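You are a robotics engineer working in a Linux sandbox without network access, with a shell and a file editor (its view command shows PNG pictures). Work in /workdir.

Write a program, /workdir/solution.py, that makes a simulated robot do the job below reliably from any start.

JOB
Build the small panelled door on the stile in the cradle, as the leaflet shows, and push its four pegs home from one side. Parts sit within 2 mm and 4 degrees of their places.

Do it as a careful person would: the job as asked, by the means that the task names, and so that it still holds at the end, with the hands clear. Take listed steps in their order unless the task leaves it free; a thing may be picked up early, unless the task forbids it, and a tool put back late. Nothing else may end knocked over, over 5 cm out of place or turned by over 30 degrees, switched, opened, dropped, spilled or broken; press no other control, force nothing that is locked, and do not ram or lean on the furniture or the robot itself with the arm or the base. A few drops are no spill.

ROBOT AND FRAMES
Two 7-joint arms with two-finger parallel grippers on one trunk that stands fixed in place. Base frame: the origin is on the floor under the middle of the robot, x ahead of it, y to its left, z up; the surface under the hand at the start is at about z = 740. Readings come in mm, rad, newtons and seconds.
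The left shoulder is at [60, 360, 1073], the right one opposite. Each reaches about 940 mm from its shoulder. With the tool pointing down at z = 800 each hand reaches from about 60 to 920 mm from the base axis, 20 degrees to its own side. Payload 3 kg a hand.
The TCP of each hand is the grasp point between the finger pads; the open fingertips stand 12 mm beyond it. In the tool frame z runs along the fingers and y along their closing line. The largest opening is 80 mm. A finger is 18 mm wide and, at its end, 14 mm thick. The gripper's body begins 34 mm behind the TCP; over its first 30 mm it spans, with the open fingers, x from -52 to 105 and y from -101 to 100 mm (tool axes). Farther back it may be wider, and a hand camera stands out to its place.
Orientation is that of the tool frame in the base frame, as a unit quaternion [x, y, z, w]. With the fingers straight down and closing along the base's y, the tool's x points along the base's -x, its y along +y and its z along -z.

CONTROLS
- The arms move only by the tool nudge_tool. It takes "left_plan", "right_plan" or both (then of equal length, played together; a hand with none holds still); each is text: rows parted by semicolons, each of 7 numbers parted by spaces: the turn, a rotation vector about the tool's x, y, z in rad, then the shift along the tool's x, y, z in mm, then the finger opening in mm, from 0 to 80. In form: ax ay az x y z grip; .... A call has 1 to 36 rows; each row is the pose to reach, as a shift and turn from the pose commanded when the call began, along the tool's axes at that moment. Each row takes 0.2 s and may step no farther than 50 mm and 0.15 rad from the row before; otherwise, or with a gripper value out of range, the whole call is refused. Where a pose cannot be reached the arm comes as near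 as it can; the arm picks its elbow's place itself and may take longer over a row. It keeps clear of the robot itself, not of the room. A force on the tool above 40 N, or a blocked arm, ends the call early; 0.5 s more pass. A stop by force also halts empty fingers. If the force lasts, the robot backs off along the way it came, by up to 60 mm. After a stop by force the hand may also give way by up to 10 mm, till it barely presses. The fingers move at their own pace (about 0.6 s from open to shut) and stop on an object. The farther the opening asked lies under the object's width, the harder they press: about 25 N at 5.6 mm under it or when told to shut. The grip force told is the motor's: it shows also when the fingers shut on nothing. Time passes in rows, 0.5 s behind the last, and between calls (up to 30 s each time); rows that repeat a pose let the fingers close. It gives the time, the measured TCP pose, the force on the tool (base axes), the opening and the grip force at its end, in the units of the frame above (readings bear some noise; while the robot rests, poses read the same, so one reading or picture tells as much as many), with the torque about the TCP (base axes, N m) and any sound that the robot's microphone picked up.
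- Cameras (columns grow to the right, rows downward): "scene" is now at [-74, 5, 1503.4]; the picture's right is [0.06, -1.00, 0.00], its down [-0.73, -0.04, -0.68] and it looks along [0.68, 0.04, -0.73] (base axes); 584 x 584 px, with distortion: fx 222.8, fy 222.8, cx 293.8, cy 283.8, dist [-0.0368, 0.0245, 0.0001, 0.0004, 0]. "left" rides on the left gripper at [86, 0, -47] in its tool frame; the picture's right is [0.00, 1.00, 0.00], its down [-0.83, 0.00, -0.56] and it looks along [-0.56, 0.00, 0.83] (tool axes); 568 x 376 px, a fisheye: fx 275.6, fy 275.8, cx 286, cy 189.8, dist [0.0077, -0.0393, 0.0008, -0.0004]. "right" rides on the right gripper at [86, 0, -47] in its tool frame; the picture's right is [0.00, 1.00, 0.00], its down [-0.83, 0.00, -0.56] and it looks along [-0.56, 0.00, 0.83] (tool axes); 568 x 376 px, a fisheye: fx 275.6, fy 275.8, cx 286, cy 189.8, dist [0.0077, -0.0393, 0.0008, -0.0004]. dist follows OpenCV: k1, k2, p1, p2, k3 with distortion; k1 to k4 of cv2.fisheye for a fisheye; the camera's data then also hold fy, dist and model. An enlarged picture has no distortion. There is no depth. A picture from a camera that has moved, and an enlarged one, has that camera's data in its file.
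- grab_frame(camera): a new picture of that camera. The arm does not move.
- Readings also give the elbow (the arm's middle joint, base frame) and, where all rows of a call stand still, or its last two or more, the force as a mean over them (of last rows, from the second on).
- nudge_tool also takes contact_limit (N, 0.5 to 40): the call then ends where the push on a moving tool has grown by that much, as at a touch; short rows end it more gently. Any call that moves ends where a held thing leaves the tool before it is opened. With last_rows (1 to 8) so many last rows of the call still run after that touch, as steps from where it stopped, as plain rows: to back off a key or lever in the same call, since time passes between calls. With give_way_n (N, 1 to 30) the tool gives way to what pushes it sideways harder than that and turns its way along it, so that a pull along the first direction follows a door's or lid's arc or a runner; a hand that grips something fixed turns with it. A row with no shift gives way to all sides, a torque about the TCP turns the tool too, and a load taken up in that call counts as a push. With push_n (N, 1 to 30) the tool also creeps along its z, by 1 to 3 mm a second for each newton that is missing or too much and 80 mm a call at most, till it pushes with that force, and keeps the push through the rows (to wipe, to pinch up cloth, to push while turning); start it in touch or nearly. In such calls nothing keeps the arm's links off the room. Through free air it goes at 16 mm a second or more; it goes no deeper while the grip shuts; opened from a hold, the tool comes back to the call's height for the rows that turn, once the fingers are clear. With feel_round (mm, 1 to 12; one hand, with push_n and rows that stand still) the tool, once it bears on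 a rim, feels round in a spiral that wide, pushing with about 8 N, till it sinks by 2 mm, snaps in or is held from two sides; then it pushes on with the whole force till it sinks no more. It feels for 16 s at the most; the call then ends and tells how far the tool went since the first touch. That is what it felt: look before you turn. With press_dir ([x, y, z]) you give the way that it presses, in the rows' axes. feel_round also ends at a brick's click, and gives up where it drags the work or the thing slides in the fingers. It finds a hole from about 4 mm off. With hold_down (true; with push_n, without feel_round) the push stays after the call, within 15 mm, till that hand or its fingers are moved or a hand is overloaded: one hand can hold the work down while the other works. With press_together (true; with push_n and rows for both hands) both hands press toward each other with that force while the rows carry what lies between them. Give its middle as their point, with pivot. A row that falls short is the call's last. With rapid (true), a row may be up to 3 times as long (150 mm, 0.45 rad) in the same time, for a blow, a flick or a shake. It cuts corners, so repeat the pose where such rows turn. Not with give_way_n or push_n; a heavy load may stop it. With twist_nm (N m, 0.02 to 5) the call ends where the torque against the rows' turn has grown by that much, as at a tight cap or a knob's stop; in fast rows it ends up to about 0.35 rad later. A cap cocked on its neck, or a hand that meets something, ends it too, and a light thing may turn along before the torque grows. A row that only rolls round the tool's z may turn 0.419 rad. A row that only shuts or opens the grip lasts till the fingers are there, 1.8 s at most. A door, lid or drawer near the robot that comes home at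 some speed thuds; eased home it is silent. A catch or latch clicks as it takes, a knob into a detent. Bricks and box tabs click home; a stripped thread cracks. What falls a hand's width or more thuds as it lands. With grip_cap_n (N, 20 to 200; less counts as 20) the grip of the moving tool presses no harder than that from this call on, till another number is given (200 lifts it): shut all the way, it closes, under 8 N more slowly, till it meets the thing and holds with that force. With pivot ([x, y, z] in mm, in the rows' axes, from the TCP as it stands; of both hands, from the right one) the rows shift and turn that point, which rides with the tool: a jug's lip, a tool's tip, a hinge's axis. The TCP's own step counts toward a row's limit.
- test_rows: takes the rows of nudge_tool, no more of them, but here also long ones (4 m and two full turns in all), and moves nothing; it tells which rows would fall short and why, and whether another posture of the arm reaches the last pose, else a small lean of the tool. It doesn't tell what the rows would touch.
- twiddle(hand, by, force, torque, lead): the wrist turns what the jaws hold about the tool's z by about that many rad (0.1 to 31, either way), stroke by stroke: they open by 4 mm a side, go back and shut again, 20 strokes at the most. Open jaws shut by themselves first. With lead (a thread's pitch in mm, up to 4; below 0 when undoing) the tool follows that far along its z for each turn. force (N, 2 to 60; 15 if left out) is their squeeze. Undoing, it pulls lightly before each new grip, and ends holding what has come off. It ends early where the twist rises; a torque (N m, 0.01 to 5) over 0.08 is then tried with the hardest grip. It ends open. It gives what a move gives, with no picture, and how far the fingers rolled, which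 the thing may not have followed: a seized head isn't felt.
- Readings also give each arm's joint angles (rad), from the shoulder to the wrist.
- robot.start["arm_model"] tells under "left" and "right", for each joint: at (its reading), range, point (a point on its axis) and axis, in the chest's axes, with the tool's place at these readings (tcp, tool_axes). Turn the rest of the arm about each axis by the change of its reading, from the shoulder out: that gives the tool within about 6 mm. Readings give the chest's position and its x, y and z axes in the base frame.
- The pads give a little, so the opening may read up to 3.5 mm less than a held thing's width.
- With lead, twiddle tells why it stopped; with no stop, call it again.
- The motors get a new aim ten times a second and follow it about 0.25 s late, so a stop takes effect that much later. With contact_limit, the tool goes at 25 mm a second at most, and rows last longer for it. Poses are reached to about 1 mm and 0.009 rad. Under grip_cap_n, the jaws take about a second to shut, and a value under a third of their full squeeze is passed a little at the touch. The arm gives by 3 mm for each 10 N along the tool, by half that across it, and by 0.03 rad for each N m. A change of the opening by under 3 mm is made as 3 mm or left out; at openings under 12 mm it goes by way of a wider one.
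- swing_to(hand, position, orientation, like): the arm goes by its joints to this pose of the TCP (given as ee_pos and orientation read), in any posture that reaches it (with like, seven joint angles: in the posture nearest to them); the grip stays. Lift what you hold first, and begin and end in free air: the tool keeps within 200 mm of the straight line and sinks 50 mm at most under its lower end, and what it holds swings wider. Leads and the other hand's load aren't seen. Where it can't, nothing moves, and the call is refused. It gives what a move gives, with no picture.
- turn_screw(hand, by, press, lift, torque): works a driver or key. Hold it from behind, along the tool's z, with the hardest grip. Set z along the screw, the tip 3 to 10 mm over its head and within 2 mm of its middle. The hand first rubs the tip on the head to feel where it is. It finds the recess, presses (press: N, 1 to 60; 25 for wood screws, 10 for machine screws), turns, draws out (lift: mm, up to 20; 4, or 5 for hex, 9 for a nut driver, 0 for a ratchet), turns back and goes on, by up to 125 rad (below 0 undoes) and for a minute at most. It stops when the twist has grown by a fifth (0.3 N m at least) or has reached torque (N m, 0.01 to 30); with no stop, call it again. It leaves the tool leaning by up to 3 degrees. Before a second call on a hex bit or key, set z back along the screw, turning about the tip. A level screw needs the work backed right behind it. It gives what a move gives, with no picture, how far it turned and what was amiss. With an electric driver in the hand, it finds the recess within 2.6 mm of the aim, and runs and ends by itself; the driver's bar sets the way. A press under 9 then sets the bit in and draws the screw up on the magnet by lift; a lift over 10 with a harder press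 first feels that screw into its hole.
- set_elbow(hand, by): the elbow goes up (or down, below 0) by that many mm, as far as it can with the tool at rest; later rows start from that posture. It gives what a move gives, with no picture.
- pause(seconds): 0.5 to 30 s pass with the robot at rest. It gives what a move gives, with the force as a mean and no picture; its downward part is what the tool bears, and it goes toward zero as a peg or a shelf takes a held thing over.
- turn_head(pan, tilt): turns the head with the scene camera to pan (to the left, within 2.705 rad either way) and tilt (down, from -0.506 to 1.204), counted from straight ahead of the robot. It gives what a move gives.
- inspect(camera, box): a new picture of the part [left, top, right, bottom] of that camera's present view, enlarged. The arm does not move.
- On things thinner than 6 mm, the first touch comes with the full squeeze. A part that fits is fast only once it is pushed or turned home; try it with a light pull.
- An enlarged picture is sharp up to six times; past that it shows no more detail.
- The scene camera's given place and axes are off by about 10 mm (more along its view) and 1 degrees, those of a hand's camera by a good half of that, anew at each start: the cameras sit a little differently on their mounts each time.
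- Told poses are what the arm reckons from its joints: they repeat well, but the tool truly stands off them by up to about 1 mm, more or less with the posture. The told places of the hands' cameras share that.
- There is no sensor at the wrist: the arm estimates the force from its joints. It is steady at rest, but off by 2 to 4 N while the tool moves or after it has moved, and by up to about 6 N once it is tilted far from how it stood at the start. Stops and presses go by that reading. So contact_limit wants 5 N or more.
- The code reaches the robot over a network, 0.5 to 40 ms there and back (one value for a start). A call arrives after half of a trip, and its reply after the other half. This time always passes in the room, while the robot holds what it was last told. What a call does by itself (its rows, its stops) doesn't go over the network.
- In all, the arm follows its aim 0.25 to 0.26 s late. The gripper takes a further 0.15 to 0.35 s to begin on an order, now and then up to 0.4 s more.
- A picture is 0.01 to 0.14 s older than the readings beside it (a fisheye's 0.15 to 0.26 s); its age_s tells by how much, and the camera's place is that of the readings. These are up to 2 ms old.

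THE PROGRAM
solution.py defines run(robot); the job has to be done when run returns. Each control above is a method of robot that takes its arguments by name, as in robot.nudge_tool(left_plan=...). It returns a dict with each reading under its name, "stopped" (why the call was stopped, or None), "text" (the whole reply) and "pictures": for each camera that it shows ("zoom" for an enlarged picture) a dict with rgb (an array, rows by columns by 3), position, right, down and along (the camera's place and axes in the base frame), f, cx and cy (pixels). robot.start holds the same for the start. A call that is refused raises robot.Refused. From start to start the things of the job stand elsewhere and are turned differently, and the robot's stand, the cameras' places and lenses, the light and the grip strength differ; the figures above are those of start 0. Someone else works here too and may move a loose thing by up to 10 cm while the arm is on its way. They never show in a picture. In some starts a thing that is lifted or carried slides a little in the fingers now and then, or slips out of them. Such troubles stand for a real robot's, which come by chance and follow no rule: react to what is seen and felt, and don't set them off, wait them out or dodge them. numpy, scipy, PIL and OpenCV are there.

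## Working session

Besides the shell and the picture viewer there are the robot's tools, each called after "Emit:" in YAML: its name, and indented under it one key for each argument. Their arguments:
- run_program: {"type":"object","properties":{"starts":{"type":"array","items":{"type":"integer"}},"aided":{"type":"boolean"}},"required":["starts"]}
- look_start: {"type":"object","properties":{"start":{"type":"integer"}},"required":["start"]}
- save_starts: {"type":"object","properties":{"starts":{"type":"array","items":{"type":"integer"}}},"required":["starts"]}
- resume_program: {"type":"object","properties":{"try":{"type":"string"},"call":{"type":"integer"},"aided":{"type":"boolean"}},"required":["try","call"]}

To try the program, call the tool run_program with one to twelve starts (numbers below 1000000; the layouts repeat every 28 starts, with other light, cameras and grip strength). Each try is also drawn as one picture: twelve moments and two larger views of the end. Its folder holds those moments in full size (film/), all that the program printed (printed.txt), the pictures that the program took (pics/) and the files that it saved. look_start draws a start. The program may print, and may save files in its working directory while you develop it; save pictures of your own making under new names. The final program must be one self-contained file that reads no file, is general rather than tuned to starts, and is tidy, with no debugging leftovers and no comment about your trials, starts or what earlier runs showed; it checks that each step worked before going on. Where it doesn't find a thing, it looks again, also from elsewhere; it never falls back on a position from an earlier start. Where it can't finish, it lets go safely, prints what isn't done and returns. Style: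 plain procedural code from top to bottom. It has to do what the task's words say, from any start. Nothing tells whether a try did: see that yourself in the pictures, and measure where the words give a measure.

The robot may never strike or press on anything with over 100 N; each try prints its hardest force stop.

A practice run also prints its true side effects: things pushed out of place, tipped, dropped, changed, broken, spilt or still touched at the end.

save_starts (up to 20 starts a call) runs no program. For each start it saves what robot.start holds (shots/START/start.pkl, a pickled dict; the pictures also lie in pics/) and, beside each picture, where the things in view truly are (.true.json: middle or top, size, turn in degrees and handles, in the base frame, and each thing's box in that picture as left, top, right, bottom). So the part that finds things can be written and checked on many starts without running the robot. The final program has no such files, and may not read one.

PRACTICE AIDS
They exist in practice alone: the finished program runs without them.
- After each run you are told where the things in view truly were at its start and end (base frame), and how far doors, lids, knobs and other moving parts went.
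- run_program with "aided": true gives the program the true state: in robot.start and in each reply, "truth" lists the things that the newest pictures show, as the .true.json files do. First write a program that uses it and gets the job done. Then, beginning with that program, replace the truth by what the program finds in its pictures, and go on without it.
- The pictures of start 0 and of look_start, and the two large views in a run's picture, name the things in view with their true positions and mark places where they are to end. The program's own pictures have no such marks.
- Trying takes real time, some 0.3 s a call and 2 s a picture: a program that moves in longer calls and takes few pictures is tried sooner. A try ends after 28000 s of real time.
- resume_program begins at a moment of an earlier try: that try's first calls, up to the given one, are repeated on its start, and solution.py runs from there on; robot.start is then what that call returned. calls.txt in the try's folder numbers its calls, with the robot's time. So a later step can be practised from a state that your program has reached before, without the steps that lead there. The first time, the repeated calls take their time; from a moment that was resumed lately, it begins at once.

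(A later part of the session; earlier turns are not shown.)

```bash
cd /workdir; cat src/40_*.py src/50_*.py
```

```text
# ---------------------------------------------------------------- moving

def after_move(hand, reply, aim):
    note(reply)
    arm = arms[hand]
    distance, angle = apart(arm['pose'], aim)
    arrived = not reply['stopped'] and distance < 4 and angle < 2
    arm['aim'] = aim if arrived else arm['pose']
    return arrived


def glide(robot, hand, target, step=30, **limits):
    """Moves the tool in a straight line; tells whether it got there."""
    arm = arms[hand]
    way = untwist(inv(arm['aim']) @ target)
    count = int(min(36, max(1, np.ceil(norm(way[:3]) / step), np.ceil(norm(way[3:]) / .1))))
    rows = ';'.join(' '.join('%.5f' % v for v in (*way[3:] * k, *way[:3] * k, arm['opening']))
                    for k in np.arange(1, count + 1) / count)
    return after_move(hand, robot.nudge_tool(**{hand + '_plan': rows}, **limits), target)


def set_jaws(robot, hand, opening):
    arms[hand]['opening'] = min(opening, 80)
    note(robot.nudge_tool(**{hand + '_plan': ';'.join(['0 0 0 0 0 0 %.1f' % arms[hand]['opening']] * 3)}))


def route(hand, goal):
    """Postures through which the joints can go straight to the goal without touching anything."""
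    start, limits = arms[hand]['joints'], arms[hand]['range']
    boxes = obstacles([held_by(hand), held_by(OTHER[hand])])
    other = arm_balls(OTHER[hand], load=True)

    def room(q):
        spheres = arm_balls(hand, q, load=True)
        return np.minimum(box_gap(spheres, boxes), ball_gap(spheres[:, ::2], other[::2]) - 10)

    ends = np.array([start, goal])
    at_ends = room(ends)

    def free(a, b):
        q = np.linspace(a, b, int(abs(b - a).max() / .05) + 3)
        needed = np.minimum(30, at_ends - 2 + 60 * abs(q[:, None] - ends).max(2)).min(1)
        return all((room(q[k::4]) > needed[k::4]).all() for k in (2, 0, 1, 3) if len(q) > k)

    if free(start, goal):
        return [goal]
    rng = np.random.default_rng(0)
    vias = []
    for q in (start, goal):
        for back, up in ((60, 0), (0, 60), (0, 140), (120, 60), (180, 150)):
            options = postures(hand, shift(-back / 2, 0, up) @ forward(hand, q)[0] @ shift(z=-back / 2))
            vias += list(options[np.argsort(norm(options - q, axis=1))[:1]])
    mixed = start + (goal - start) * rng.uniform(0, 1, (240, 1)) + rng.normal(0, 1, (240, 7)) * rng.uniform(.1, .6, (240, 1))
    mixed = np.clip(mixed, limits[:, 0] + .25, limits[:, 1] - .25)
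    mixed = mixed[(mixed[:, 3] > .9) & (mixed[:, 3] < 2.6) & (forward(hand, mixed)[0][:, 0, 3] > 330)]
    nodes = np.array([start, goal] + vias + list(mixed[room(mixed) > 40][:60]))
    length = norm(nodes[:, None] - nodes, axis=2) + .3
    length[0, 1], tested = np.inf, set()
    for _ in range(150):
        cost, before = length[0].copy(), np.zeros(len(nodes), int)
        for _ in range(4):
            through = cost[:, None] + length
            before = np.where(through.min(0) < cost, through.argmin(0), before)
            cost = np.minimum(cost, through.min(0))
        if not np.isfinite(cost[1]):
            break
        path = [1]
        while path[0]:
            path.insert(0, before[path[0]])
        legs = [leg for leg in zip(path, path[1:]) if leg not in tested]
        for i, j in legs:
            if not free(nodes[i], nodes[j]):
                length[i, j] = length[j, i] = np.inf
                break
            tested.add((i, j))
        else:
            return list(nodes[path[1:]])
    raise Setback('no free way for the %s arm' % hand)


def travel(robot, hand, goal):
    """Takes the arm through free air to the given joint angles, in short swings."""
    arm = arms[hand]
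    for via in route(hand, goal):
        count = int(np.ceil(max(abs(via - arm['joints'])[:6].max() / .8, abs(via - arm['joints'])[6] / 2, .01)))
        for q in np.linspace(arm['joints'], via, count + 1)[1:]:
            T = forward(hand, q)[0]
            try:
                reply = robot.swing_to(hand=hand, position=T[:3, 3].tolist(), like=q.tolist(),
                                       orientation=Rotation.from_matrix(T[:3, :3]).as_quat().tolist())
            except robot.Refused as refusal:
                raise Setback('the %s arm would not swing: %s' % (hand, refusal))
            if not after_move(hand, reply, T):
                raise Setback('the %s arm stopped on its way: %s' % (hand, reply['stopped']))


def resting_posture(hand):
    """The arm on its own side, above and before the jig."""
    if 'rest' not in arms[hand]:
        options = postures(hand, shift(470, 380 * SIDE[hand], 1090) @ DOWN)
        arms[hand]['rest'] = options[strain(hand, options).argmin()]
    return arms[hand]['rest']


def rest(robot, hand):
    if abs(arms[hand]['joints'] - resting_posture(hand)).max() > .15:
        travel(robot, hand, resting_posture(hand))
# ---------------------------------------------------------------- fitting the shapes to pictures

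def make_view(hand, shots):
    """What a hand camera saw from one place. slack takes up the error of the told pose."""
    axes = Rotation.from_matrix(np.array([shots[0][key] for key in ('right', 'down', 'along')]).T).as_matrix()
    pictures = [dict(tone=2 * np.sqrt(cv2.GaussianBlur(np.float32(shot['rgb']), (0, 0), .8) + 10), f=shot['f'],
                     centre=np.array([shot['cx'], shot['cy']])) for shot in shots]
    for picture in pictures:
        picture['grain'] = max(.4, 2.5 * np.median(norm(picture['tone'][::4, 2::4] - picture['tone'][::4, :-2:4], axis=2)))
    return dict(hand=hand, pictures=pictures, told=frame(axes, shots[0]['position']), slack=np.zeros(6),
                tools={h: arms[h]['pose'] for h in HANDS}, robot=np.concatenate([arm_balls(h) for h in HANDS]))


def camera_of(view):
    return view['told'] @ arms[view['hand']]['lens'] @ twist(view['slack'])


def pose_in(view, name):
    thing = things[name]
    return view['tools'][thing['hand']] @ thing['grip'] if thing.get('hand') else thing['pose']


def pixels(picture, Q):
    """Where points in the camera's frame fall in a picture, and whether they are on it."""
    uv = Q[..., :2] / np.maximum(Q[..., 2:], 1) * picture['f'] + picture['centre']
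    return uv, (Q[..., 2] > 20) & (uv.min(-1) > 3) & (uv.max(-1) < len(picture['tone']) - 4)


def covered(shape, points, eye):
    """Which points the shape hides from the eye; all in the shape's frame."""
    planes = shape['planes']
    a = np.float32(points) @ planes[:, :3].T - planes[:, 3] + .08
    b = np.float32(eye) @ planes[:, :3].T - planes[:, 3] + .08
    t = a / (a - b + 1e-9)
    enter = np.where(a > 0, np.where(b > 0, 2, t), 0).reshape(len(a), len(b) // 6, 6).max(2)
    leave = np.where((a <= 0) & (b > 0), t, 1).reshape(len(a), len(b) // 6, 6).min(2)
    return (enter < leave).any(1)


def facing(shape, eye):
    """The shape's edge points that show from the eye, if nothing else is in the way."""
    outline = abs((unit(shape['points'] - eye) * shape['normals']).sum(1)) < .105
    return outline & ~covered(shape, shape['points'], eye)


def in_sight(points, eye, spheres, poses):
    """Which points neither the balls nor the things at these poses hide from the eye."""
    rays, centres = unit(points - eye), spheres[:, :3] - eye
    along = rays @ centres.T
    behind = ((centres ** 2).sum(1) - along ** 2 < (spheres[:, 3] + .7) ** 2) & (along > spheres[:, 3] + 5)
    clear = ~(behind & (along < norm(points - eye, axis=1)[:, None] + 3)).any(1)
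    for name, T in poses.items():
        way = T[:3, 3] - eye
        near = clear & (way @ way - (rays @ way) ** 2 < shape_of(name)['radius'] ** 2)
        clear[near] = ~covered(shape_of(name), carry(inv(T), points[near]), carry(inv(T), eye))
    return clear


def edges_across(picture, uv, normals, reach):
    """The four best edges within reach pixels of each point: their offsets and strengths from 0 to 1."""
    steps, along = np.arange(-reach - 2, reach + 3), normals[:, ::-1] * [-1, 1]
    lines = uv[:, None] + normals[:, None] * steps[:, None]
    strip = sum(cv2.remap(picture['tone'], np.float32(lines + k * along[:, None]), None, cv2.INTER_LINEAR,
                          borderMode=cv2.BORDER_REPLICATE) for k in (-3, -1, 1, 3)) / 4
    slope = norm(strip[:, 2:] - strip[:, :-2], axis=2)
    a, b, c = slope[:, :-2], slope[:, 1:-1], slope[:, 2:]
    offsets = steps[2:-2] + .5 * (a - c) / np.minimum(a - 2 * b + c, -1e-6)
    strength = ((b >= a) & (b > c)) * b ** 2 / (b ** 2 + picture['grain'] ** 2)
    best = np.argsort(-strength * (1 - .3 * abs(steps[2:-2]) / reach), axis=1)[:, :4]
    return np.take_along_axis(offsets, best, 1), np.take_along_axis(strength, best, 1)


def edge_matches(view, name, reach):
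    """For the visible edge points of a thing: the edges found near them, in mm, and how they would move."""
    C, T, shape = camera_of(view), pose_in(view, name), shape_of(name)
    M = inv(C) @ T
    Q = carry(M, shape['points'])
    shown = np.any([pixels(picture, Q)[1] for picture in view['pictures']], 0)
    if shown.any():
        shown &= facing(shape, inv(M)[:3, 3])
        others = {other: pose_in(view, other) for other in things if other != name}
        shown[shown] = in_sight(carry(T, shape['points'][shown]), C[:3, 3], view['robot'], others)
    ways = shape['ways'] @ M[:3, :3].T
    across = np.cross(Q, ways)
    shown &= norm(across, axis=1) > .25 * norm(Q, axis=1)
    across /= norm(across[:, :2], axis=1, keepdims=True) + 1e-9
    matches = []
    for picture in sorted(view['pictures'], key=lambda p: -p['f']):
        uv, on = pixels(picture, Q)
        index = np.flatnonzero(shown & on)
        shown &= ~on
        if len(index):
            pixel = Q[index, 2] / picture['f']
            offsets, strength = edges_across(picture, uv[index], across[index, :2], int(np.clip(reach / np.median(pixel), 4, 60)))
            matches.append(dict(index=index, pixel=pixel, offsets=offsets * pixel[:, None], strength=strength,
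                                motion=np.c_[across[index], np.cross(Q[index], across[index])]))
    return {key: np.concatenate([m[key] for m in matches]) for key in matches[0]} if matches else None


def adjoint(T):
    R = T[:3, :3]
    return np.block([[R, np.cross(np.eye(3), T[:3, 3]) @ R], [np.zeros((3, 3)), R]])


def agreement(match, moved, width):
    """How well each edge found suits its point once that has moved so far."""
    width = np.hypot(width, .7 * match['pixel'])[:, None]
    return match['strength'] * np.exp(-.5 * ((match['offsets'] - moved[..., None]) / width) ** 2)


def climb(score, spread, rounds=9, count=240):
    """Random search that narrows in on the best scores."""
    rng = np.random.default_rng(0)
    middle, scatter = np.zeros(len(spread)), np.diag(np.square(spread))
    for k in range(rounds):
        tries = np.r_[[middle], rng.multivariate_normal(middle, scatter, count)]
        best = tries[np.argsort(-score(tries, .8 ** k))[:count // 12]]
        middle, scatter = best.mean(0), .35 * scatter + .65 * np.cov(best.T)
    return middle


def gather(views, names, reach, frames):
    """All matches of the named things as one table; motion is told for twists of frames[view]."""
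    table = []
    for view, F in zip(views, frames):
        for name in names:
            match = edge_matches(view, name, reach)
            if match:
                table.append(dict(match, motion=match['motion'] @ adjoint(inv(camera_of(view)) @ F)))
    return {key: np.concatenate([m[key] for m in table]) for key in table[0]} if table else None


def best_twist(table, spread):
    """The twist, of about the given spread, that lays most points on edges."""
    if not table:
        return np.zeros(6)
    table = {key: np.float32(rows[::1 + len(rows) // 500]) for key, rows in table.items()}
    width = np.median(norm(table['motion'] * spread, axis=1)) / 3

    def score(tries, narrowing):
        fit = agreement(table, np.float32(tries) @ table['motion'].T, np.float32(width * narrowing))
        return fit.max(2).mean(1) - .002 * ((tries / spread) ** 2).sum(1)
    return climb(score, spread)


def move(names, step):
    """Moves the things together by a twist in the frame of the first."""
    lead = pose_of(names[0])
    for name in names:
        key = 'grip' if things[name].get('hand') else 'pose'
        things[name][key] = things[name][key] @ inv(pose_of(name)) @ lead @ twist(step) @ inv(lead) @ pose_of(name)


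def spread_of(mm, degrees):
    return np.r_[np.broadcast_to(mm, 3), np.broadcast_to(np.radians(degrees), 3)]


def search(views, names, mm, degrees):
    """Moves the things together to where they suit the pictures best, from up to a few times mm away."""
    table = gather(views, names, 2.5 * np.max(mm) + np.max(degrees), [pose_in(view, names[0]) for view in views])
    move(names, best_twist(table, spread_of(mm, degrees)))


def adjust(views, groups=(), fixed=None, width=1., spread=(3, 3), slack=(.5, .13), lenses=False):
    """Least squares on the edges for each group of things, each view's slack and, if asked, the cameras' mounts."""
    fixed = [name for name in things if name not in sum(groups, [])] if fixed is None else fixed
    first_view, first_lens = len(groups), len(groups) + len(views)
    spreads = [spread] * len(groups) + [slack] * len(views) + [(6, .6) if lenses else (1e-3, 1e-4)] * 2
    stiffness = np.concatenate([spread_of(*s) for s in spreads]) ** -2.
    table = []
    for v, view in enumerate(views):
        for g, names in list(enumerate(groups)) + [(None, fixed)]:
            match = gather([view], names, 3 * width, [camera_of(view)])
            if match:
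                motion = np.zeros((len(match['pixel']), len(spreads), 6))
                motion[:, first_view + v] = motion[:, first_lens + HANDS.index(view['hand'])] = -match['motion']
                if g is not None:
                    motion[:, g] = match['motion'] @ adjoint(inv(camera_of(view)) @ pose_in(view, names[0]))
                table.append(dict(match, motion=motion.reshape(len(motion), -1)))
    if not table:
        return
    table = {key: np.concatenate([m[key] for m in table]) for key in table[0]}
    drawn, step = np.zeros((len(spreads), 6)), np.zeros(len(stiffness))
    drawn[first_view:first_lens] = [view['slack'] for view in views]
    drawn[first_lens:] = [untwist(arms[hand]['lens']) * lenses for hand in HANDS]
    for narrowing in (1, 1, .7, .5, .35, .25, .25):
        fit = agreement(table, table['motion'] @ step, width * narrowing)
        offsets = np.take_along_axis(table['offsets'], fit.argmax(1)[:, None], 1)[:, 0]
        weighted = table['motion'].T * (.15 * fit.max(1) / ((width * narrowing) ** 2 + (.7 * table['pixel']) ** 2))
        step = np.linalg.solve(weighted @ table['motion'] + np.diag(stiffness), weighted @ offsets - stiffness * drawn.ravel())
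    steps = step.reshape(-1, 6)
    for names, step in zip(groups, steps):
        move(names, step)
    for view, step in zip(views, steps[first_view:]):
        view['slack'] = view['slack'] + step
    for hand, step in zip(HANDS, steps[first_lens:] * lenses):
        arms[hand]['lens'] = arms[hand]['lens'] @ twist(step)


def support(views, name):
    """For each visible edge point of a thing, from 0 to 1: whether the pictures have an edge there."""
    table = gather(views, [name], 1, [np.eye(4)] * len(views))
    return agreement(table, np.zeros(len(table['pixel'])), .25).max(1) if table else np.zeros(0)
```

```bash
cd /workdir; cat src/55_*.py src/60_*.py
```

```text
# ---------------------------------------------------------------- finding the jig and loose parts

BENCH = 740
UPSIDE_DOWN = spin(Y, 180)
ON_THE_JIG = {'stile': ('stile', shift(z=56)), 'top stile': ('stile', shift(-118, 10, 32) @ UPSIDE_DOWN),
              'near panel': ('panel', shift(30, -290, 71.5)), 'far panel': ('panel', shift(105, -290, 71.5)),
              **{'peg %d' % (k + 1): ('peg', shift(-70.5, -235 - 40 * k, 52) @ spin(Y, -3)) for k in range(4)}}


def find_board(views):
    """The rough pose of the green board, or None."""
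    xs, ys = np.arange(300, 1300, 4.), np.arange(-1000, 1000, 4.)
    points = grid(xs, ys, [BENCH + 12])
    green, count = np.zeros(len(points)), np.zeros(len(points))
    for view in views:
        C, picture = camera_of(view), view['pictures'][0]
        uv, on = pixels(picture, carry(inv(C), points))
        on[on] = in_sight(points[on], C[:3, 3], view['robot'], {})
        r, g, _ = picture['tone'][tuple(np.int32(uv[on] + .5).T[::-1])].T
        green[on] += np.clip((g - r) / (g + r), -.04, .04)
        count += on
    green = np.float32(green / np.maximum(count, 1)).reshape(len(xs), len(ys))
    around = grid(np.arange(-320, 321, 4.), np.arange(-500, 501, 4.), [0])
    best, board = .015, None
    for R in turn(Z, np.radians(np.arange(-20, 21))):
        outside = (abs(around @ R)[:, :2] - (170, 430)).max(1).reshape(161, 251)
        rim = np.float32(-np.sign(outside) * (abs(outside) < 24))
        scores = cv2.matchTemplate(green, rim * 2 / abs(rim).sum(), cv2.TM_CCORR)
        if scores.max() > best:
            i, j = np.unravel_index(scores.argmax(), scores.shape)
            best, board = scores.max(), frame(R, (xs[i] + 320, ys[j] + 500, BENCH))
    return board


def place_view(view, mm, degrees):
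    """Sets the view's slack so that it suits the things, from far off."""
    C = camera_of(view)
    about = C @ shift(z=(C[2, 3] - BENCH) / -C[2, 2])
    step = best_twist(gather([view], things, 2.5 * mm, [about]), spread_of(mm, degrees))
    view['slack'] = untwist(twist(view['slack']) @ inv(C) @ about @ inv(twist(step)) @ inv(about) @ C)


def calibrate(views):
    """Finds how the cameras sit on their mounts and where the jig stands; tells whether all views agree."""
    for mm in (14, 5, 9, 3):
        for view in views:
            view['slack'] = np.zeros(6)
            place_view(view, mm, 1)
            place_view(view, mm / 3, .7)
            adjust([view], width=1.5, slack=(30, 3))
        scores = np.array([support([view], 'jig').mean() for view in views])
        good = [view for view, score in zip(views, scores) if score > .72 * scores.max()]
        for width in (1.5, 1.5, 1):
            adjust(good, [list(things)], width=width, spread=((15, 15, .5), (.03, .03, 2)), lenses=True)
        if mm < 10 and min(support([view], 'jig').mean() for view in views) > .5:
            return True
    return False


def edge_map(picture):
    """Edge strength by direction, in 12 steps of the half circle, spread over a few pixels."""
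    if 'edges' not in picture:
        gx, gy = (cv2.Sobel(picture['tone'], -1, *order) / 4 for order in ((1, 0), (0, 1)))
        a, b = (cv2.GaussianBlur(m.sum(2), (0, 0), .8) for m in (gx * gx - gy * gy, 2 * gx * gy))
        slope, angle = np.hypot(a, b) ** .5, np.arctan2(b, a) / 2
        rows, columns = np.float32(np.indices(slope.shape))
        beside = [cv2.remap(slope, columns + k * np.cos(angle), rows + k * np.sin(angle), cv2.INTER_LINEAR) for k in (-1, 1)]
        ridge = (slope >= np.maximum(*beside)) * slope ** 2 / (slope ** 2 + (1.5 * picture['grain']) ** 2)
        layers = [ridge * np.clip(1.7 - 1.2 * abs((angle * 12 / np.pi - k + 6) % 12 - 6), 0, 1) for k in range(12)]
        picture['edges'] = np.uint8([np.minimum(255, 960 * cv2.GaussianBlur(np.float32(m), (0, 0), 1.5)) for m in layers])
    return picture['edges']


def edge_votes(view, points, ways):
    """How strong an edge the view's first picture has at each point along its way, and whether it shows the point."""
    picture, to_camera = view['pictures'][0], np.float32(inv(camera_of(view)))
    Q = np.float32(points) @ to_camera[:3, :3].T + to_camera[:3, 3]
    D = np.float32(ways) @ to_camera[:3, :3].T
    uv, on = pixels(picture, Q)
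    uv = np.int32(uv + .5) * on[..., None]
    angle = np.arctan2(Q[..., 2] * D[..., 0] - Q[..., 0] * D[..., 2], Q[..., 1] * D[..., 2] - Q[..., 2] * D[..., 1])
    return edge_map(picture)[np.int32(np.rint(angle * 12 / np.pi)) % 12, uv[..., 1], uv[..., 0]] * on / np.float32(255), on


def straight_edges(views, centre, radius, shortest):
    """Pairs of points: straight edges above the bench that several views agree on, best first."""
    heights = BENCH + grid(*[np.arange(0, 100, 2.)] * 2)
    found = []
    for view in views:
        C, picture = camera_of(view), view['pictures'][0]
        grey = np.uint8(cv2.normalize(picture['tone'][..., 0], None, 0, 255, cv2.NORM_MINMAX))
        lines = cv2.createLineSegmentDetector(cv2.LSD_REFINE_STD, .8, .6, 1.2).detect(grey)[0]
        for line in () if lines is None else lines.reshape(-1, 2, 2):
            rays = np.c_[(line - picture['centre']) / picture['f'], [1, 1]] @ C[:3, :3].T
            ends = C[:3, 3] + rays * ((heights - C[2, 3]) / np.minimum(rays[:, 2], -.01))[..., None]
            length = norm(ends[:, 1] - ends[:, 0], axis=1)
            ends = ends[(length > shortest) & (length > 1.6 * np.ptp(heights, axis=1))
                        & (norm(ends.mean(1)[:, :2] - centre[:2], axis=1) < radius)]
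            if len(ends):
                ways = ends[:, 1:] - ends[:, :1]
                points = ends[:, :1] + ways * np.linspace(0, 1, 9)[:, None]
                votes = np.mean([edge_votes(other, points, ways)[0].mean(1) for other in views if other is not view], 0)
                a, b = ends[votes.argmax()]
                found.append((votes.max() * min(norm(b - a), 80) ** .5 * min(a[2] + b[2] - 2 * BENCH, 28), np.array([a, b])))
    return [ends for _, ends in sorted(found, key=lambda f: -f[0])]


def likeness(views, shape, poses, count):
    """A quick measure of how well the shape at each pose suits the pictures."""
    some = np.random.default_rng(0).permutation(len(shape['points']))[:count]
    points, ways = carry(poses, shape['points'][some]), shape['ways'][some] @ flip(poses[:, :3, :3])
    total, number = 0, 0
    for view in views:
        eye = rotate(flip(poses[:, :3, :3]), camera_of(view)[:3, 3] - poses[:, :3, 3])
        shown = FACING[id(shape)][:, some][(eye @ AROUND.T).argmax(1)]
        total = total + (edge_votes(view, points, ways)[0] * shown).sum(1)
        number = number + shown.sum(1)
    return total / np.maximum(number, 1) - (carry(poses, shape['corners'])[..., 2].min(1) < BENCH - 4)


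AROUND = unit(np.random.default_rng(0).normal(size=(160, 3)))
FACING = {id(shape): np.array([facing(shape, 400 * way) for way in AROUND]) for kind, shape in SHAPES.items() if kind != 'jig'}


def poses_along(ends, shape):
    """Poses of a shape that lay one of the long edges of its main block on the given edge."""
    half, way = shape['boxes'][0, 1], unit(ends[1] - ends[0])
    side = unit(np.cross(Z, way))
    axes = np.roll(np.eye(3), half.argmax() + 1, axis=1)
    play = max(0, half.max() - norm(ends[1] - ends[0]) / 2) + 3
    rolls = frame(np.c_[side, np.cross(way, side), way], ends.mean(0)) @ spin(Z, np.arange(0, 360, 12))
    corners = frame(p=grid([(axes @ half)[0]], (axes @ half)[1] * np.array([-1, 1]), np.arange(-play, play + 1, 3.5)))
    return (rolls[:, None] @ corners @ frame(axes)).reshape(-1, 4, 4)


def depth_inside(points, boxes):
    return -box_gap(np.concatenate([points, 0 * points[..., :1]], -1), boxes)


def same_place(A, B, mm):
    return min(norm(carry(A @ S, 20 * np.eye(3)) - carry(B, 20 * np.eye(3)), axis=1).max() for S in HALF_TURNS) < mm


def guess_poses(views, shape, centre, radius):
    """Rough poses at which a part of this shape may lie, best first."""
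    boxes, tried, found = obstacles(), [], []
    for ends in straight_edges(views, centre, radius, .4 * shape['boxes'][0, 1].max()):
        known = depth_inside(ends[:, None], boxes).min() > -2.5
        if known or len(tried) > 60 or any(norm(np.cross(ends - a, unit(b - a)), axis=1).max() < 1.5 for a, b in tried):
            continue
        tried.append(ends)
        poses = poses_along(ends, shape)
        poses = poses[np.argsort(-likeness(views, shape, poses, 90))[:30]]
        scores = likeness(views, shape, poses, 500) - (depth_inside(carry(poses, shape['skin'][::3]), boxes) > 4)
        found.append((scores.max(), poses[scores.argmax()]))
    return [T for score, T in sorted(found, key=lambda f: -f[0]) if score > .15]


def pick_out(views, name, kind, guesses):
    """Fits a part from the first few guesses that are free of known things and keeps the best; tells how well it suits."""
    shape, boxes, tried, found = SHAPES[kind], obstacles(), [], [(0, None)]
    for T in guesses:
        if len(tried) > (5 if max(f[0] for f in found) > FOUND else 20):
            break
        if depth_inside(carry(T, shape['skin']), boxes) < 6 and not any(same_place(T, t, 5) for t in tried):
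            tried.append(T)
            step = climb(lambda tries, _: likeness(views, shape, T @ twist(tries), 300), spread_of(2.5, 4), 6, 120)
            things[name] = dict(kind=kind, pose=T @ twist(step))
            adjust(views, [[name]], [], slack=(.01, .001))
            votes = support(views, name)
            found.append((votes.sum() / (len(votes) + 100), things.pop(name)))
    score, thing = max(found, key=lambda f: f[0])
    if score > FOUND:
        things[name] = thing
    return score


FOUND = .45


def rail_evidence(views, name):
    """Votes for a middle rail, for an end rail, and for an end rail with its groove the other way."""
    thing, votes = things[name], []
    for kind, S in (('middle rail', np.eye(4)), ('end rail', np.eye(4)), ('end rail', spin(Z, 180))):
        key = 'grip' if thing.get('hand') else 'pose'
        things[name] = {**thing, 'kind': kind, key: thing[key] @ S}
        votes.append((support(views, name) - .45).sum())
    things[name] = thing
    return np.array(votes)
# ---------------------------------------------------------------- choosing grips and postures

PLAY = 10           # the jaws open this much wider than the part
STAND_OFF = 70      # the hand looks at a part from this far before it takes it
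HAND_OVER = 4       # what passing a part to the other hand costs against other choices


def face_grips(shape, axis, middle, half, spots, price=0, cover=.55):
    """Tool poses on a part, with widths and costs, that close along an axis on a block with the pads at the spots."""
    axes = np.roll(np.eye(3), 1 - axis, axis=1)
    turns = (frame(axes) @ spin(Y, np.arange(0, 360, 15))[:, None] @ np.array(HALF_TURNS[::2])).reshape(-1, 4, 4)
    tools = (frame(p=spots)[:, None] @ turns @ shift(z=-3)).reshape(-1, 4, 4)
    pads = carry(tools, grid(np.linspace(-8, 8, 5), [0], np.linspace(-5, 11, 5)))
    on_face = (abs(pads - middle) <= half).all(2).mean(1)
    palm = box_gap(put_balls(tools, PALM), (frame(p=-shape['boxes'][:, 0]), shape['boxes'][:, 1]))
    cost = price + 1.5 * (1 - on_face) + (norm(tools[:, :3, 3], axis=1) / 70) ** 2 + np.maximum(0, 8 - palm) / 12
    good = (on_face >= cover) & (palm > 3)
    return dict(tool=tools[good], width=np.full(good.sum(), 2. * half[axis]), cost=cost[good])


def grips_of(kind):
    shape = SHAPES[kind]
    middle, half = shape['boxes'][0]
    if kind == 'peg':
        grips = face_grips(shape, 1, middle, (7, 6.5, 7), [(-14.5, 0, 0)], cover=0)
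        slanted = (abs(grips['tool'][:, 0, 2] - .7) < .25) & (grips['tool'][:, 2, 2] < 0)
        sets = [dict(tool=spin(X, roll) @ grips['tool'][slanted], width=grips['width'][slanted],
                     cost=grips['cost'][slanted] + abs(roll) / 60) for roll in (0, -15, 15)]
    elif kind == 'panel':
        sets = [face_grips(shape, 0, middle, (7, 28.5, 38), grid([0], (-22, -8, 0, 8, 22), (-34, -29, 29, 34)))]
    elif kind == 'stile':
        along = (-70, -25, 0, 25, 70)
        sets = [face_grips(shape, 0, middle, half, grid([0], along, (-8, 8))),
                face_grips(shape, 2, middle, half, grid((-4, 4), along, [0]))]
    else:
        along = (-40, -20, 0, 20, 40)
        sets = [face_grips(shape, 1, middle, half, grid((-6, -2, 2, 6), [0], along)),
                face_grips(shape, 0, middle, half, grid([0], (-10, 0, 10), along))]
        sets += [face_grips(shape, 0, (0, 0, z), (3.9, 13, 14), [(0, 0, z)], 1) for z in (-68, 68)]
    return {key: np.concatenate([grips[key] for grips in sets]) for key in sets[0]}


GRIPS = {kind: grips_of(kind) for kind in SHAPES if kind != 'jig'}


def swept_hand(width):
    """Balls that cover a hand as it comes up to a part of this width, shuts, opens and leaves."""
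    spheres = hand_balls(width + PLAY)
    fingers = spheres[len(PALM):]
    return np.r_[spheres, hand_balls(width)[len(PALM):], fingers - [0, 0, 15, 0], fingers - [0, 0, 30, 0], spheres - [0, 0, 45, 0]]


def crowding(hand, tools, widths, boxes, stroke):
    """A cost for each tool pose and its straight stroke: infinite out of reach or where the hand would touch something."""
    cost = np.zeros(len(tools))
    shifts = frame(p=np.linspace(0, 1, 2 + int(norm(stroke) / 45))[:, None] * stroke)
    for T in shifts[[0, -1]]:
        local = rotate(flip(tools[:, :3, :3]), arms[hand]['points'][0] - carry(T, tools[:, :3, 3])) + [0, 0, 207]
        cost[(np.hypot(norm(local[:, :2], axis=1) - 88, local[:, 2]) > 716) | (local[:, 2] > 520)] = np.inf
    for width in set(widths):
        for k, T in enumerate(shifts):
            live = np.flatnonzero(np.isfinite(cost) & (widths == width))
            if len(live):
                gap = box_gap(put_balls(T @ tools[live], hand_balls(width) if k else swept_hand(width)), boxes)
                cost[live] = np.maximum(cost[live], np.where(gap < 2.2, np.inf, np.maximum(0, 8 - gap) / 6))
    return cost


def boxes_near(point, skip):
    to_box, half = obstacles(skip)
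    near = norm(np.maximum(abs(carry(to_box, [point])[:, 0]) - half, 0), axis=1) < 330
    return to_box[near], half[near]


def ways_in(name, goals):
    """The goals, each with every turn of the part that leaves it looking the same."""
    return [dict(goal, pose=goal['pose'] @ S) for goal in goals for S in SYMMETRIES[things[name]['kind']]]


def placing_costs(name, hand, grips, goals):
    """For each goal and grip, how hard it is to put the part there, before the arm's posture is known."""
    return np.array([goal['cost'] + crowding(hand, goal['pose'] @ grips['tool'], grips['width'],
                                             boxes_near(goal['pose'][:3, 3], [name]), -goal['way'] * (goal['depth'] + 35))
                     for goal in goals])


def plan_placing(name, hand, tool, goals, costs):
    """The cheapest goal for a part held at tool: cost, goal and the posture in which to arrive before it."""
    best, other = (np.inf, None, None), arm_balls(OTHER[hand], resting_posture(OTHER[hand]))
    for k in np.argsort(costs)[:12]:
        if costs[k] < best[0]:
            goal, T = goals[k], goals[k]['pose'] @ tool
            poses = [frame(p=-goal['way'] * back) @ T for back in np.linspace(goal['depth'] + 35, 0, 2 + goal['depth'] // 60)]
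            cost, posture = best_posture(hand, poses + [T @ shift(z=-45)], obstacles([name]), other)
            best = min(best, (costs[k] + cost, goal, posture), key=lambda b: b[0])
    return best


def cheapest_grip(name, hand, costs, goals, plan_taking, ceiling=np.inf):
    """Weighs grips by what plan_taking(index) asks for them and by what is still to do with the part afterwards."""
    grips = GRIPS[things[name]['kind']]
    live = np.flatnonzero(np.isfinite(costs))
    placing = placing_costs(name, hand, {key: rows[live] for key, rows in grips.items()}, goals)
    passing = HAND_OVER + np.maximum(0, 1 - norm(grips['tool'][live, :3, 3], axis=1) / 40)
    least = costs[live] + np.minimum(placing.min(0, initial=np.inf), passing)
    best, found = (ceiling, None), 0
    for k in np.argsort(least):
        if least[k] + .3 < best[0] and found < 25:
            onward = min(plan_placing(name, hand, grips['tool'][live[k]], goals, placing[:, k])[0], passing[k])
            if costs[live[k]] + onward < best[0]:
                cost, plan = plan_taking(live[k])
                found += np.isfinite(cost)
                if costs[live[k]] + onward + cost < best[0]:
                    best = costs[live[k]] + onward + cost, dict(plan, hand=hand, width=grips['width'][live[k]],
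                                                                tool=grips['tool'][live[k]])
    return best


def way_out(name):
    """How a part leaves its place: pegs along their axis, all else upwards."""
    T = pose_of(name)
    return -35 * T[:3, 0] if things[name]['kind'] == 'peg' and T[2, 3] > BENCH + 35 else 60 * Z


def plan_pick(name, goals):
    """The best way to pick a part up. At the edge of its reach the hand takes it askew, and it settles in the jaws."""
    grips, T, stroke = GRIPS[things[name]['kind']], pose_of(name), way_out(name)
    boxes, best = boxes_near(T[:3, 3], [name]), (np.inf, None)
    for size in (0, 6, 9, 12, 15, 18):
        for hand, skew in itertools.product(HANDS, {size, -size}):
            tools = T @ grips['tool'] @ shift(z=3) @ spin(X, skew) @ shift(z=-3)
            costs = grips['cost'] + size / 6 + crowding(hand, tools, grips['width'] + size / 3, boxes, stroke)
            other = arm_balls(OTHER[hand], resting_posture(OTHER[hand]))

            def plan_taking(k):
                poses = [tools[k] @ shift(z=-STAND_OFF), tools[k], frame(p=stroke) @ tools[k]]
                cost, posture = best_posture(hand, poses, obstacles(), other)
                return cost, dict(posture=posture, skew=skew)
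            best = min(best, cheapest_grip(name, hand, costs, goals, plan_taking, best[0]), key=lambda b: b[0])
        if best[0] < size / 6 + 3 + HAND_OVER:
            break
    return best[1]


def plan_hand_over(name, goals):
    """The best grip for the other hand, and postures in which the two hands meet over the bench."""
    thing, grips = things[name], GRIPS[things[name]['kind']]
    giver, taker, held = thing['hand'], OTHER[thing['hand']], inv(thing['grip'])
    rotations = Rotation.random(3000, random_state=0).as_matrix()
    boxes, giver_hand = obstacles([name]), put_balls(held, swept_hand(thing['width']))
    middle = carry(pose_of('jig'), (-190, 0, 190)) * [1, .3, 1]

    def plan_taking(k):
        tool, best = grips['tool'][k], (np.inf, None)
        gap = ball_gap(put_balls(tool, swept_hand(grips['width'][k])), giver_hand)
        if gap < 10:
            return best
        natural = sum(rotations @ T[:3, 2] @ (.5, -.7 * SIDE[hand], -.5) for hand, T in ((giver, held), (taker, tool)))
        for T in frame(rotations[np.argsort(-natural)[:12]], middle):
            if box_gap(put_balls(T, np.r_[giver_hand, put_balls(tool, swept_hand(40))]), boxes) > 30:
                cost, offer = best_posture(giver, [T @ held, T @ held @ shift(z=-STAND_OFF)], boxes)
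                if cost < best[0]:
                    more, posture = best_posture(taker, [T @ tool @ shift(z=-STAND_OFF), T @ tool], boxes, arm_balls(giver, offer))
                    best = min(best, (cost + more, dict(offer=offer, posture=posture, skew=0)), key=lambda b: b[0])
        return best[0] + max(0, 25 - gap) / 15, best[1]
    apart_enough = norm(grips['tool'][:, :3, 3] - held[:3, 3], axis=1) > 30
    return cheapest_grip(name, taker, np.where(apart_enough, grips['cost'], np.inf), goals, plan_taking)[1]


def viewpoint(hand, points, azimuth, elevation, distance, keep_off=None):
    """A posture from which the hand's camera sees the points, as nearly as can be from the given side."""
    target, boxes, best = np.mean(points, 0), obstacles([held_by(hand)]), (np.inf, None)
    other = arm_balls(OTHER[hand], load=True)
    keep_off = other if keep_off is None else np.r_[other, keep_off]
    changes = grid(np.arange(-60, 61, 15), (0, -12, 12, 24), (0, -30, 30), (8, -6, 20))
    costs = abs(changes - [0, 0, 0, 8]) @ (1 / 40, 1 / 30, 1 / 100, 1 / 50)
    aiming = frame(np.array([[0, 0, 1], [1, 0, 0], [0, 1, 0.]]))
    for cost, (aside, up, roll, dip) in zip(np.sort(costs), changes[np.argsort(costs)]):
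        C = frame(p=target) @ spin(Z, azimuth + aside) @ spin(Y, elevation + up) @ aiming @ shift(z=-distance)
        if cost + .1 < best[0]:
            T = C @ spin(X, -dip) @ spin(Z, roll) @ inv(CAMERA)
            spheres = put_balls(T, hand_balls(80))
            if box_gap(spheres, boxes) > 25 and ball_gap(spheres, keep_off) > 25:
                cost += 4 * (1 - in_sight(points, C[:3, 3], arm_balls(OTHER[hand]), {}).mean())
                strained, posture = best_posture(hand, [T], boxes, keep_off)
                best = min(best, (cost + strained, posture), key=lambda b: b[0])
    return best[1]
```

```bash
cd /workdir; cat src/65_*.py src/70_*.py src/80_*.py
```

```text
# ---------------------------------------------------------------- looking

def look(robot, hand, *subjects):
    """A wide picture from where the hand stands, or one round the first set of points, and one round each further set."""
    note(robot.pause(seconds=.5))
    shots = []
    for points in subjects:
        low, high = np.array([98, 0]), np.array([474, 376])
        if points is not None:
            Q = carry(inv(arms[hand]['pose'] @ CAMERA @ arms[hand]['lens']), points)
            uv = np.clip((286, 190) + 276 * unit(Q[:, :2]) * np.arctan2(norm(Q[:, :2], axis=1), Q[:, 2])[:, None], low, high)
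            half = np.clip(np.ptp(uv, axis=0).max() / 2 + 8, 48, 150)
            middle = np.clip((uv.min(0) + uv.max(0)) / 2, low + half, high - half)
            low, high = middle - half, middle + half
        shots.append(robot.inspect(camera=hand, box=[int(v) for v in (*low, *high)])['pictures']['zoom'])
    return make_view(hand, shots)


def corners_of(name):
    return carry(pose_of(name), shape_of(name)['corners'])


def patch(centre, radius):
    return centre + grid((-radius, radius), (-radius, radius), [0])


def survey(robot, hand, centre, radius, sides):
    """Views of a round area from several sides, each an azimuth and an elevation."""
    views = []
    rest(robot, OTHER[hand])
    for azimuth, elevation in sides:
        posture = viewpoint(hand, patch(centre, radius / 2), azimuth, elevation, 190 + radius)
        if posture is not None:
            travel(robot, hand, posture)
            views.append(look(robot, hand, patch(centre, radius), *(patch(p, radius * .4) for p in patch(centre, radius * .4))))
    return views


def rail_sides():
    return (0, 68), (60, 55), (-45, 50), (-95, 60)


def find_jig(robot):
    """Finds the jig with the parts that stand on it, and calibrates the cameras. Returns the left hand's views."""
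    for hand in HANDS:
        rest(robot, hand)
    for pan in (0, 20, -20):
        views = []
        for hand in HANDS:
            if pan:
                glide(robot, hand, forward(hand, resting_posture(hand))[0] @ spin(Z, pan) @ spin(Y, 15))
            views.append(look(robot, hand, None))
        board = find_board(views)
        if board is not None:
            things['jig'] = dict(kind='jig', pose=board)
            things.update({name: dict(kind=kind, pose=board @ T) for name, (kind, T) in ON_THE_JIG.items()})
            views = survey(robot, 'right', carry(board, (-20, -230, 40)), 150, ((0, 35), (-55, 55), (70, 55), (0, 80)))
            left = survey(robot, 'left', carry(board, (-10, 330, 20)), 210, rail_sides())
            if calibrate(views + left):
                return left
    raise Setback('the jig was not found')


def weigh_rails(views, names):
    """Adds what the views tell of holes and grooves, then makes one rail the middle one and turns the grooves right."""
    rails = [name for name in things if 'rail' in name]
    for name in names:
        things[name]['votes'] = things[name].get('votes', 0) + rail_evidence(views, name)
    middle = max(rails, key=lambda name: things[name]['votes'][0] - things[name]['votes'][1:].max())
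    for name in rails:
        thing, key = things[name], 'grip' if things[name].get('hand') else 'pose'
        if not thing.get('joint'):
            thing['kind'] = 'middle rail' if name == middle else 'end rail'
            if thing['kind'] == 'end rail' and thing['votes'][2] > thing['votes'][1]:
                thing[key], thing['votes'] = thing[key] @ spin(Z, 180), thing['votes'][[0, 2, 1]]


def find_parts(robot, kinds, centre, views=()):
    """Looks for loose parts, given as name -> kind: near the centre first, then over the whole bench."""
    areas = [centre] + list(carry(pose_of('jig'), grid((-60, -260), (330, 0, -330), [20])))
    for area in areas[:1] + sorted(areas[1:], key=lambda p: norm(p - centre)):
        if not views:
            views = survey(robot, 'left' if area[1] > 0 else 'right', area, 210, ((0, 68), (60, 55), (-60, 55), (0, 45)))
            adjust(views)
        guesses = {}
        for name, kind in kinds.items():
            if name not in things:
                guesses[kind] = guesses.get(kind) or guess_poses(views, SHAPES[kind], area, 330)
                if pick_out(views, name, kind, guesses[kind]) > FOUND and 'rail' in name:
                    things[name]['votes'] = rail_evidence(views, name)
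        if all(name in things for name in kinds):
            adjust(views, [[name] for name in kinds])
            return weigh_rails(views, [])
        views = ()
    raise Setback('not found: ' + ', '.join(name for name in kinds if name not in things))


def refit(views, name, mm=2, degrees=2):
    """Measures a part anew near where it is thought to be; tells how well it then suits the pictures."""
    adjust(views, fixed=[other for other in things if other != name])
    search(views, [name], mm, degrees)
    for width in (1, .6):
        adjust(views, [[name]], width=width, spread=(1.5, 1.5))
    votes = support(views, name)
    return votes.sum() / (len(votes) + 10)


def as_told(view):
    """Takes a pose in the room to the pose that the viewing arm must be told to get there."""
    return view['told'] @ arms[view['hand']]['lens'] @ inv(camera_of(view))
# ---------------------------------------------------------------- handling a part

SEEN = .38


def push(robot, hand, way, distance, force):
    """Moves slowly along the way until the force is met; tells whether it went the whole distance."""
    legs = int(np.ceil(distance / 50))
    return all(glide(robot, hand, frame(p=way * distance / legs) @ arms[hand]['aim'], 1.5, contact_limit=force)
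               for _ in range(legs))


def check_hold(name):
    """Raises a setback if the jaws have lost the part."""
    thing = things[name]
    if thing.get('hand') and arms[thing['hand']]['gap'] < min(thing['width'] - 4.5, thing['width'] / 2 + 1):
        thing.update(pose=pose_of(name), hand=None, lost=True)
        raise Setback('the %s slipped out of the jaws' % name)


def release(robot, hand):
    """Opens the jaws a little and backs out."""
    name = held_by(hand)
    if name:
        things[name].update(pose=pose_of(name), hand=None)
    set_jaws(robot, hand, max(arms[hand]['gap'] + PLAY + 1, 13))
    glide(robot, hand, arms[hand]['aim'] @ shift(z=-45), 8)


def take(robot, name, plan):
    """Looks at the part from close by and shuts the jaws on it, where it lies or in the other hand."""
    hand, thing = plan['hand'], things[name]
    set_jaws(robot, hand, plan['width'] + PLAY + abs(plan['skew']) / 3)
    travel(robot, hand, plan['posture'])
    check_hold(name)
    expected = pose_of(name)
    view = look(robot, hand, None, corners_of(name))
    if refit([view], name) < SEEN:
        thing['lost'] = True
        raise Setback('the %s is not where it was' % name)
    if max(apart(expected, pose_of(name))) > 5:
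        raise Setback('the %s has moved' % name)
    target = as_told(view) @ pose_of(name) @ plan['tool'] @ shift(z=3) @ spin(X, plan['skew']) @ shift(z=-3)
    glide(robot, hand, target @ shift(z=-45))
    if not glide(robot, hand, target, 4, contact_limit=10):
        glide(robot, hand, target @ shift(z=-STAND_OFF))
        raise Setback('the hand met something on its way to the %s' % name)
    set_jaws(robot, hand, 0)
    if not -4.5 < arms[hand]['gap'] - plan['width'] < 2 + abs(plan['skew']) / 3:
        release(robot, hand)
        raise Setback('the jaws did not close on the %s' % name)
    giver, stroke = thing.get('hand'), way_out(name)
    thing.update(hand=hand, grip=inv(plan['tool']), width=plan['width'])
    if giver:
        release(robot, giver)
        rest(robot, giver)
    else:
        glide(robot, hand, frame(p=stroke) @ arms[hand]['aim'], 4)
    check_hold(name)


def study_grip(robot, name):
    """Measures how the part sits in the hand; a rail also shows its groove and hole well from here."""
    view = look(robot, things[name]['hand'], None, corners_of(name))
    refit([view], name)
    if 'rail' in name:
        weigh_rails([view], [name])


def bring(robot, name, goals):
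    """Picks the part up and passes it on until a hand can carry it before one of the goals. Returns that goal."""
    thing, kind = things[name], things[name]['kind']
    goals = ways_in(name, goals)
    if not thing.get('hand'):
        plan = plan_pick(name, goals)
        if not plan:
            raise Setback('no grip on the %s' % name)
        rest(robot, OTHER[plan['hand']])
        take(robot, name, plan)
    for _ in range(4):
        study_grip(robot, name)
        if thing['kind'] != kind:
            raise Setback('the %s is of the other kind' % name)
        hand, tool = thing['hand'], inv(thing['grip'])
        costs = placing_costs(name, hand, dict(tool=tool[None], width=np.array([thing['width']])), goals)[:, 0]
        _, goal, posture = plan_placing(name, hand, tool, goals, costs)
        if goal:
            rest(robot, OTHER[hand])
            travel(robot, hand, posture)
            check_hold(name)
            return goal
        plan = plan_hand_over(name, goals)
        if not plan:
            break
        rest(robot, plan['hand'])
        travel(robot, hand, plan['offer'])
        take(robot, name, plan)
    raise Setback('no way to bring the %s to its place' % name)


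def largest_gap(name, A, B):
    """How far the farthest corner of a part moves from one pose to the other."""
    return norm(carry(A, shape_of(name)['corners']) - carry(B, shape_of(name)['corners']), axis=1).max()


def post_watcher(robot, name, goal):
    """Takes the free hand to where its camera sees the joint from another side; returns that hand or None."""
    hand = things[name]['hand']
    watcher, seated = OTHER[hand], goal['pose'] @ inv(things[name]['grip'])
    strokes = [frame(p=-goal['way'] * goal['depth'] * k) @ seated for k in (0, .5, 1)] + [seated @ shift(z=-45)]
    keep_off = np.concatenate([put_balls(T, hand_balls(50)) for T in strokes] + [arm_balls(hand) + [*goal['way'] * 35, 15]])
    points = carry(frame(p=-goal['way'] * goal['depth'] / 2) @ goal['pose'], shape_of(name)['skin'][::4])
    azimuth = 20 if things[name]['kind'] in ('panel', 'stile') else 55
    for distance in (270, 340, 420):
        posture = viewpoint(watcher, points, azimuth * SIDE[hand], 28, distance, keep_off)
        if posture is not None:
            set_jaws(robot, watcher, 80)
            travel(robot, watcher, posture)
            return watcher


def look_at_joint(robot, name, goal, hands):
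    part = corners_of(name)
    mouth = part[(part @ goal['way']).argsort()[-4:]].mean(0) + grid(*[(-30, 30)] * 3)
    return [look(robot, hand, None, part, mouth) for hand in hands if hand]


def line_up(robot, name, goal, watcher):
    """Brings the part to just before its joint, by sight."""
    hand, before = things[name]['hand'], frame(p=-goal['way'] * (goal['depth'] + 5))
    for attempt in range(5):
        views = look_at_joint(robot, name, goal, (hand, watcher))
        check_hold(name)
        if refit(views, name, *((3, 4) if attempt == 0 else (1, 1))) < SEEN:
            raise Setback('the %s is not seen in the hand' % name)
        error = largest_gap(name, pose_of(name), before @ goal['pose'])
        glide(robot, hand, before @ goal['pose'] @ inv(pose_of(name)) @ arms[hand]['aim'], 6)
        if error < 1.2:
            return
    raise Setback('the %s would not line up' % name)


def insert(robot, name, goal):
    """Pushes the held part into its joint and lets go."""
    hand, way = things[name]['hand'], goal['way']
    watcher = post_watcher(robot, name, goal)
    for _ in range(3):
        line_up(robot, name, goal, watcher)
        for force in (8, 22):
            missing = (goal['pose'][:3, 3] - pose_of(name)[:3, 3]) @ way
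            if force == 8 or 1 < missing < goal['depth'] - 5:
                push(robot, hand, way, missing + force / 4 * (not goal['short']), force)
        missing = (goal['pose'][:3, 3] - pose_of(name)[:3, 3]) @ way
        if missing < 4:
            release(robot, hand)
            things[name]['pose'] = frame(p=way * goal['short']) @ goal['pose']
            return refit(look_at_joint(robot, name, goal, (hand, watcher)), name)
        glide(robot, hand, frame(p=-way * (goal['depth'] + 8 - missing)) @ arms[hand]['aim'], 3)
    raise Setback('the %s would not go in' % name)
# ---------------------------------------------------------------- the job

JOINTS = {'middle rail': ('middle rail', shift(z=72), -Z, 29),
          'left end rail': ('end rail', shift(0, 126.1, 72) @ spin(Z, 180), -Z, 29),
          'right end rail': ('end rail', shift(0, -126.1, 72), -Z, 29),
          'left panel': ('panel', shift(0, 63, 71.4), -Z, 140),
          'right panel': ('panel', shift(0, -63, 71.4), -Z, 140),
          'top stile': ('stile', shift(z=144) @ UPSIDE_DOWN, -Z, 29),
          'lower left peg': ('peg', shift(-11, 126.1, 5.1), X, 21),
          'lower right peg': ('peg', shift(-11, -126.1, 5.1), X, 21),
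          'upper left peg': ('peg', shift(-11, 126.1, 139), X, 21),
          'upper right peg': ('peg', shift(-11, -126.1, 139), X, 21)}


def goals_for(joints):
    """Where a part has to go. A panel may be let go a little short, to slide down the rest of its grooves."""
    stile, goals = pose_of('stile'), []
    for joint in joints:
        kind, T, way, depth = JOINTS[joint]
        way = stile[:3, :3] @ way
        for short in (0, 8, 16, 24) if kind == 'panel' else [0]:
            goals.append(dict(joint=joint, pose=frame(p=-way * short) @ stile @ T, way=way, depth=depth - short,
                              short=short, cost=short / 12))
    return goals


def loose(kind=None):
    return [name for name, thing in things.items()
            if name not in ('jig', 'stile') and not thing.get('joint') and kind in (None, thing['kind'])]


def lying_on(name):
    """The loose parts that are in the way of lifting this one."""
    skin = carry(pose_of(name), shape_of(name)['skin'])
    swept = np.concatenate([skin + z * Z for z in range(8, 60, 8)])
    return [other for other in loose() if other != name and not things[name].get('hand')
            and depth_inside(swept, obstacles(set(things) - {other})) > 0 and pose_of(other)[2, 3] > pose_of(name)[2, 3]]


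def put_aside(robot, name):
    """Lays a part on a free spot of the board."""
    shape, boxes, goals = shape_of(name), obstacles([name]), []
    for x, y, yaw in grid((-135, -110, 0, 50), np.arange(-400, 401, 40), np.arange(0, 180, 30)):
        T = pose_of('jig') @ shift(x, y, 12) @ spin(Z, yaw) @ spin(Y, -90) @ shift(shape['boxes'][0, 1, 0])
        skin = carry(T, shape['skin'])
        room = -depth_inside(skin * [1, 1, 0] + [0, 0, BENCH + 46], boxes)
        if room > 18 and -depth_inside(skin + 12 * Z, boxes) > 11 and abs(carry(inv(pose_of('jig')), skin)[:, :2] / (170, 430)).max() < 1:
            goals.append(dict(pose=T, way=-Z, depth=20, cost=norm(T[:3, 3] - pose_of(name)[:3, 3]) / 300 + 10 / room))
    goals = sorted(goals, key=lambda goal: goal['cost'])[:12]
    goal = bring(robot, name, goals + [dict(goal, pose=goal['pose'] @ spin(Z, 180)) for goal in goals])
    hand = things[name]['hand']
    study_grip(robot, name)
    glide(robot, hand, shift(z=8) @ goal['pose'] @ inv(things[name]['grip']), 8)
    push(robot, hand, -Z, 10, 6)
    release(robot, hand)
    refit([look(robot, hand, None, corners_of(name))], name)


def fit_next(robot, kind):
    """Fits one loose part of this kind."""
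    name = min(loose(kind), key=lambda name: (not things[name].get('hand'), len(lying_on(name))))
    for other in loose():
        if other != name and things[other].get('hand'):
            return put_aside(robot, other)
    cover = lying_on(name)
    if cover:
        return put_aside(robot, (lying_on(cover[0]) or cover)[0])
    taken = [thing.get('joint') for thing in things.values()]
    joints = [joint for joint in JOINTS if JOINTS[joint][0] == kind and joint not in taken]
    goal = bring(robot, name, goals_for(joints[:1] if kind == 'peg' else joints))
    insert(robot, name, goal)
    things[name]['joint'] = goal['joint']


def find_lost(robot):
    for name in [name for name in things if things[name].get('lost')]:
        thing = things.pop(name)
        find_parts(robot, {name: thing['kind']}, thing['pose'][:3, 3] * [1, 1, 0] + (BENCH + 30) * Z)


def run(robot):
    set_up_arms(robot.start)
    views = find_jig(robot)
    find_parts(robot, {'rail %d' % k: 'middle rail' for k in (1, 2, 3)}, carry(pose_of('jig'), (-10, 330, 20)), views)
    setbacks = 0
    for kind in ('middle rail', 'end rail', 'panel', 'stile', 'peg'):
        while loose(kind) and setbacks < 3:
            try:
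                find_lost(robot)
                fit_next(robot, kind)
            except Setback as setback:
                print(setback)
                setbacks += 1
    for hand in HANDS:
        rest(robot, hand)
```

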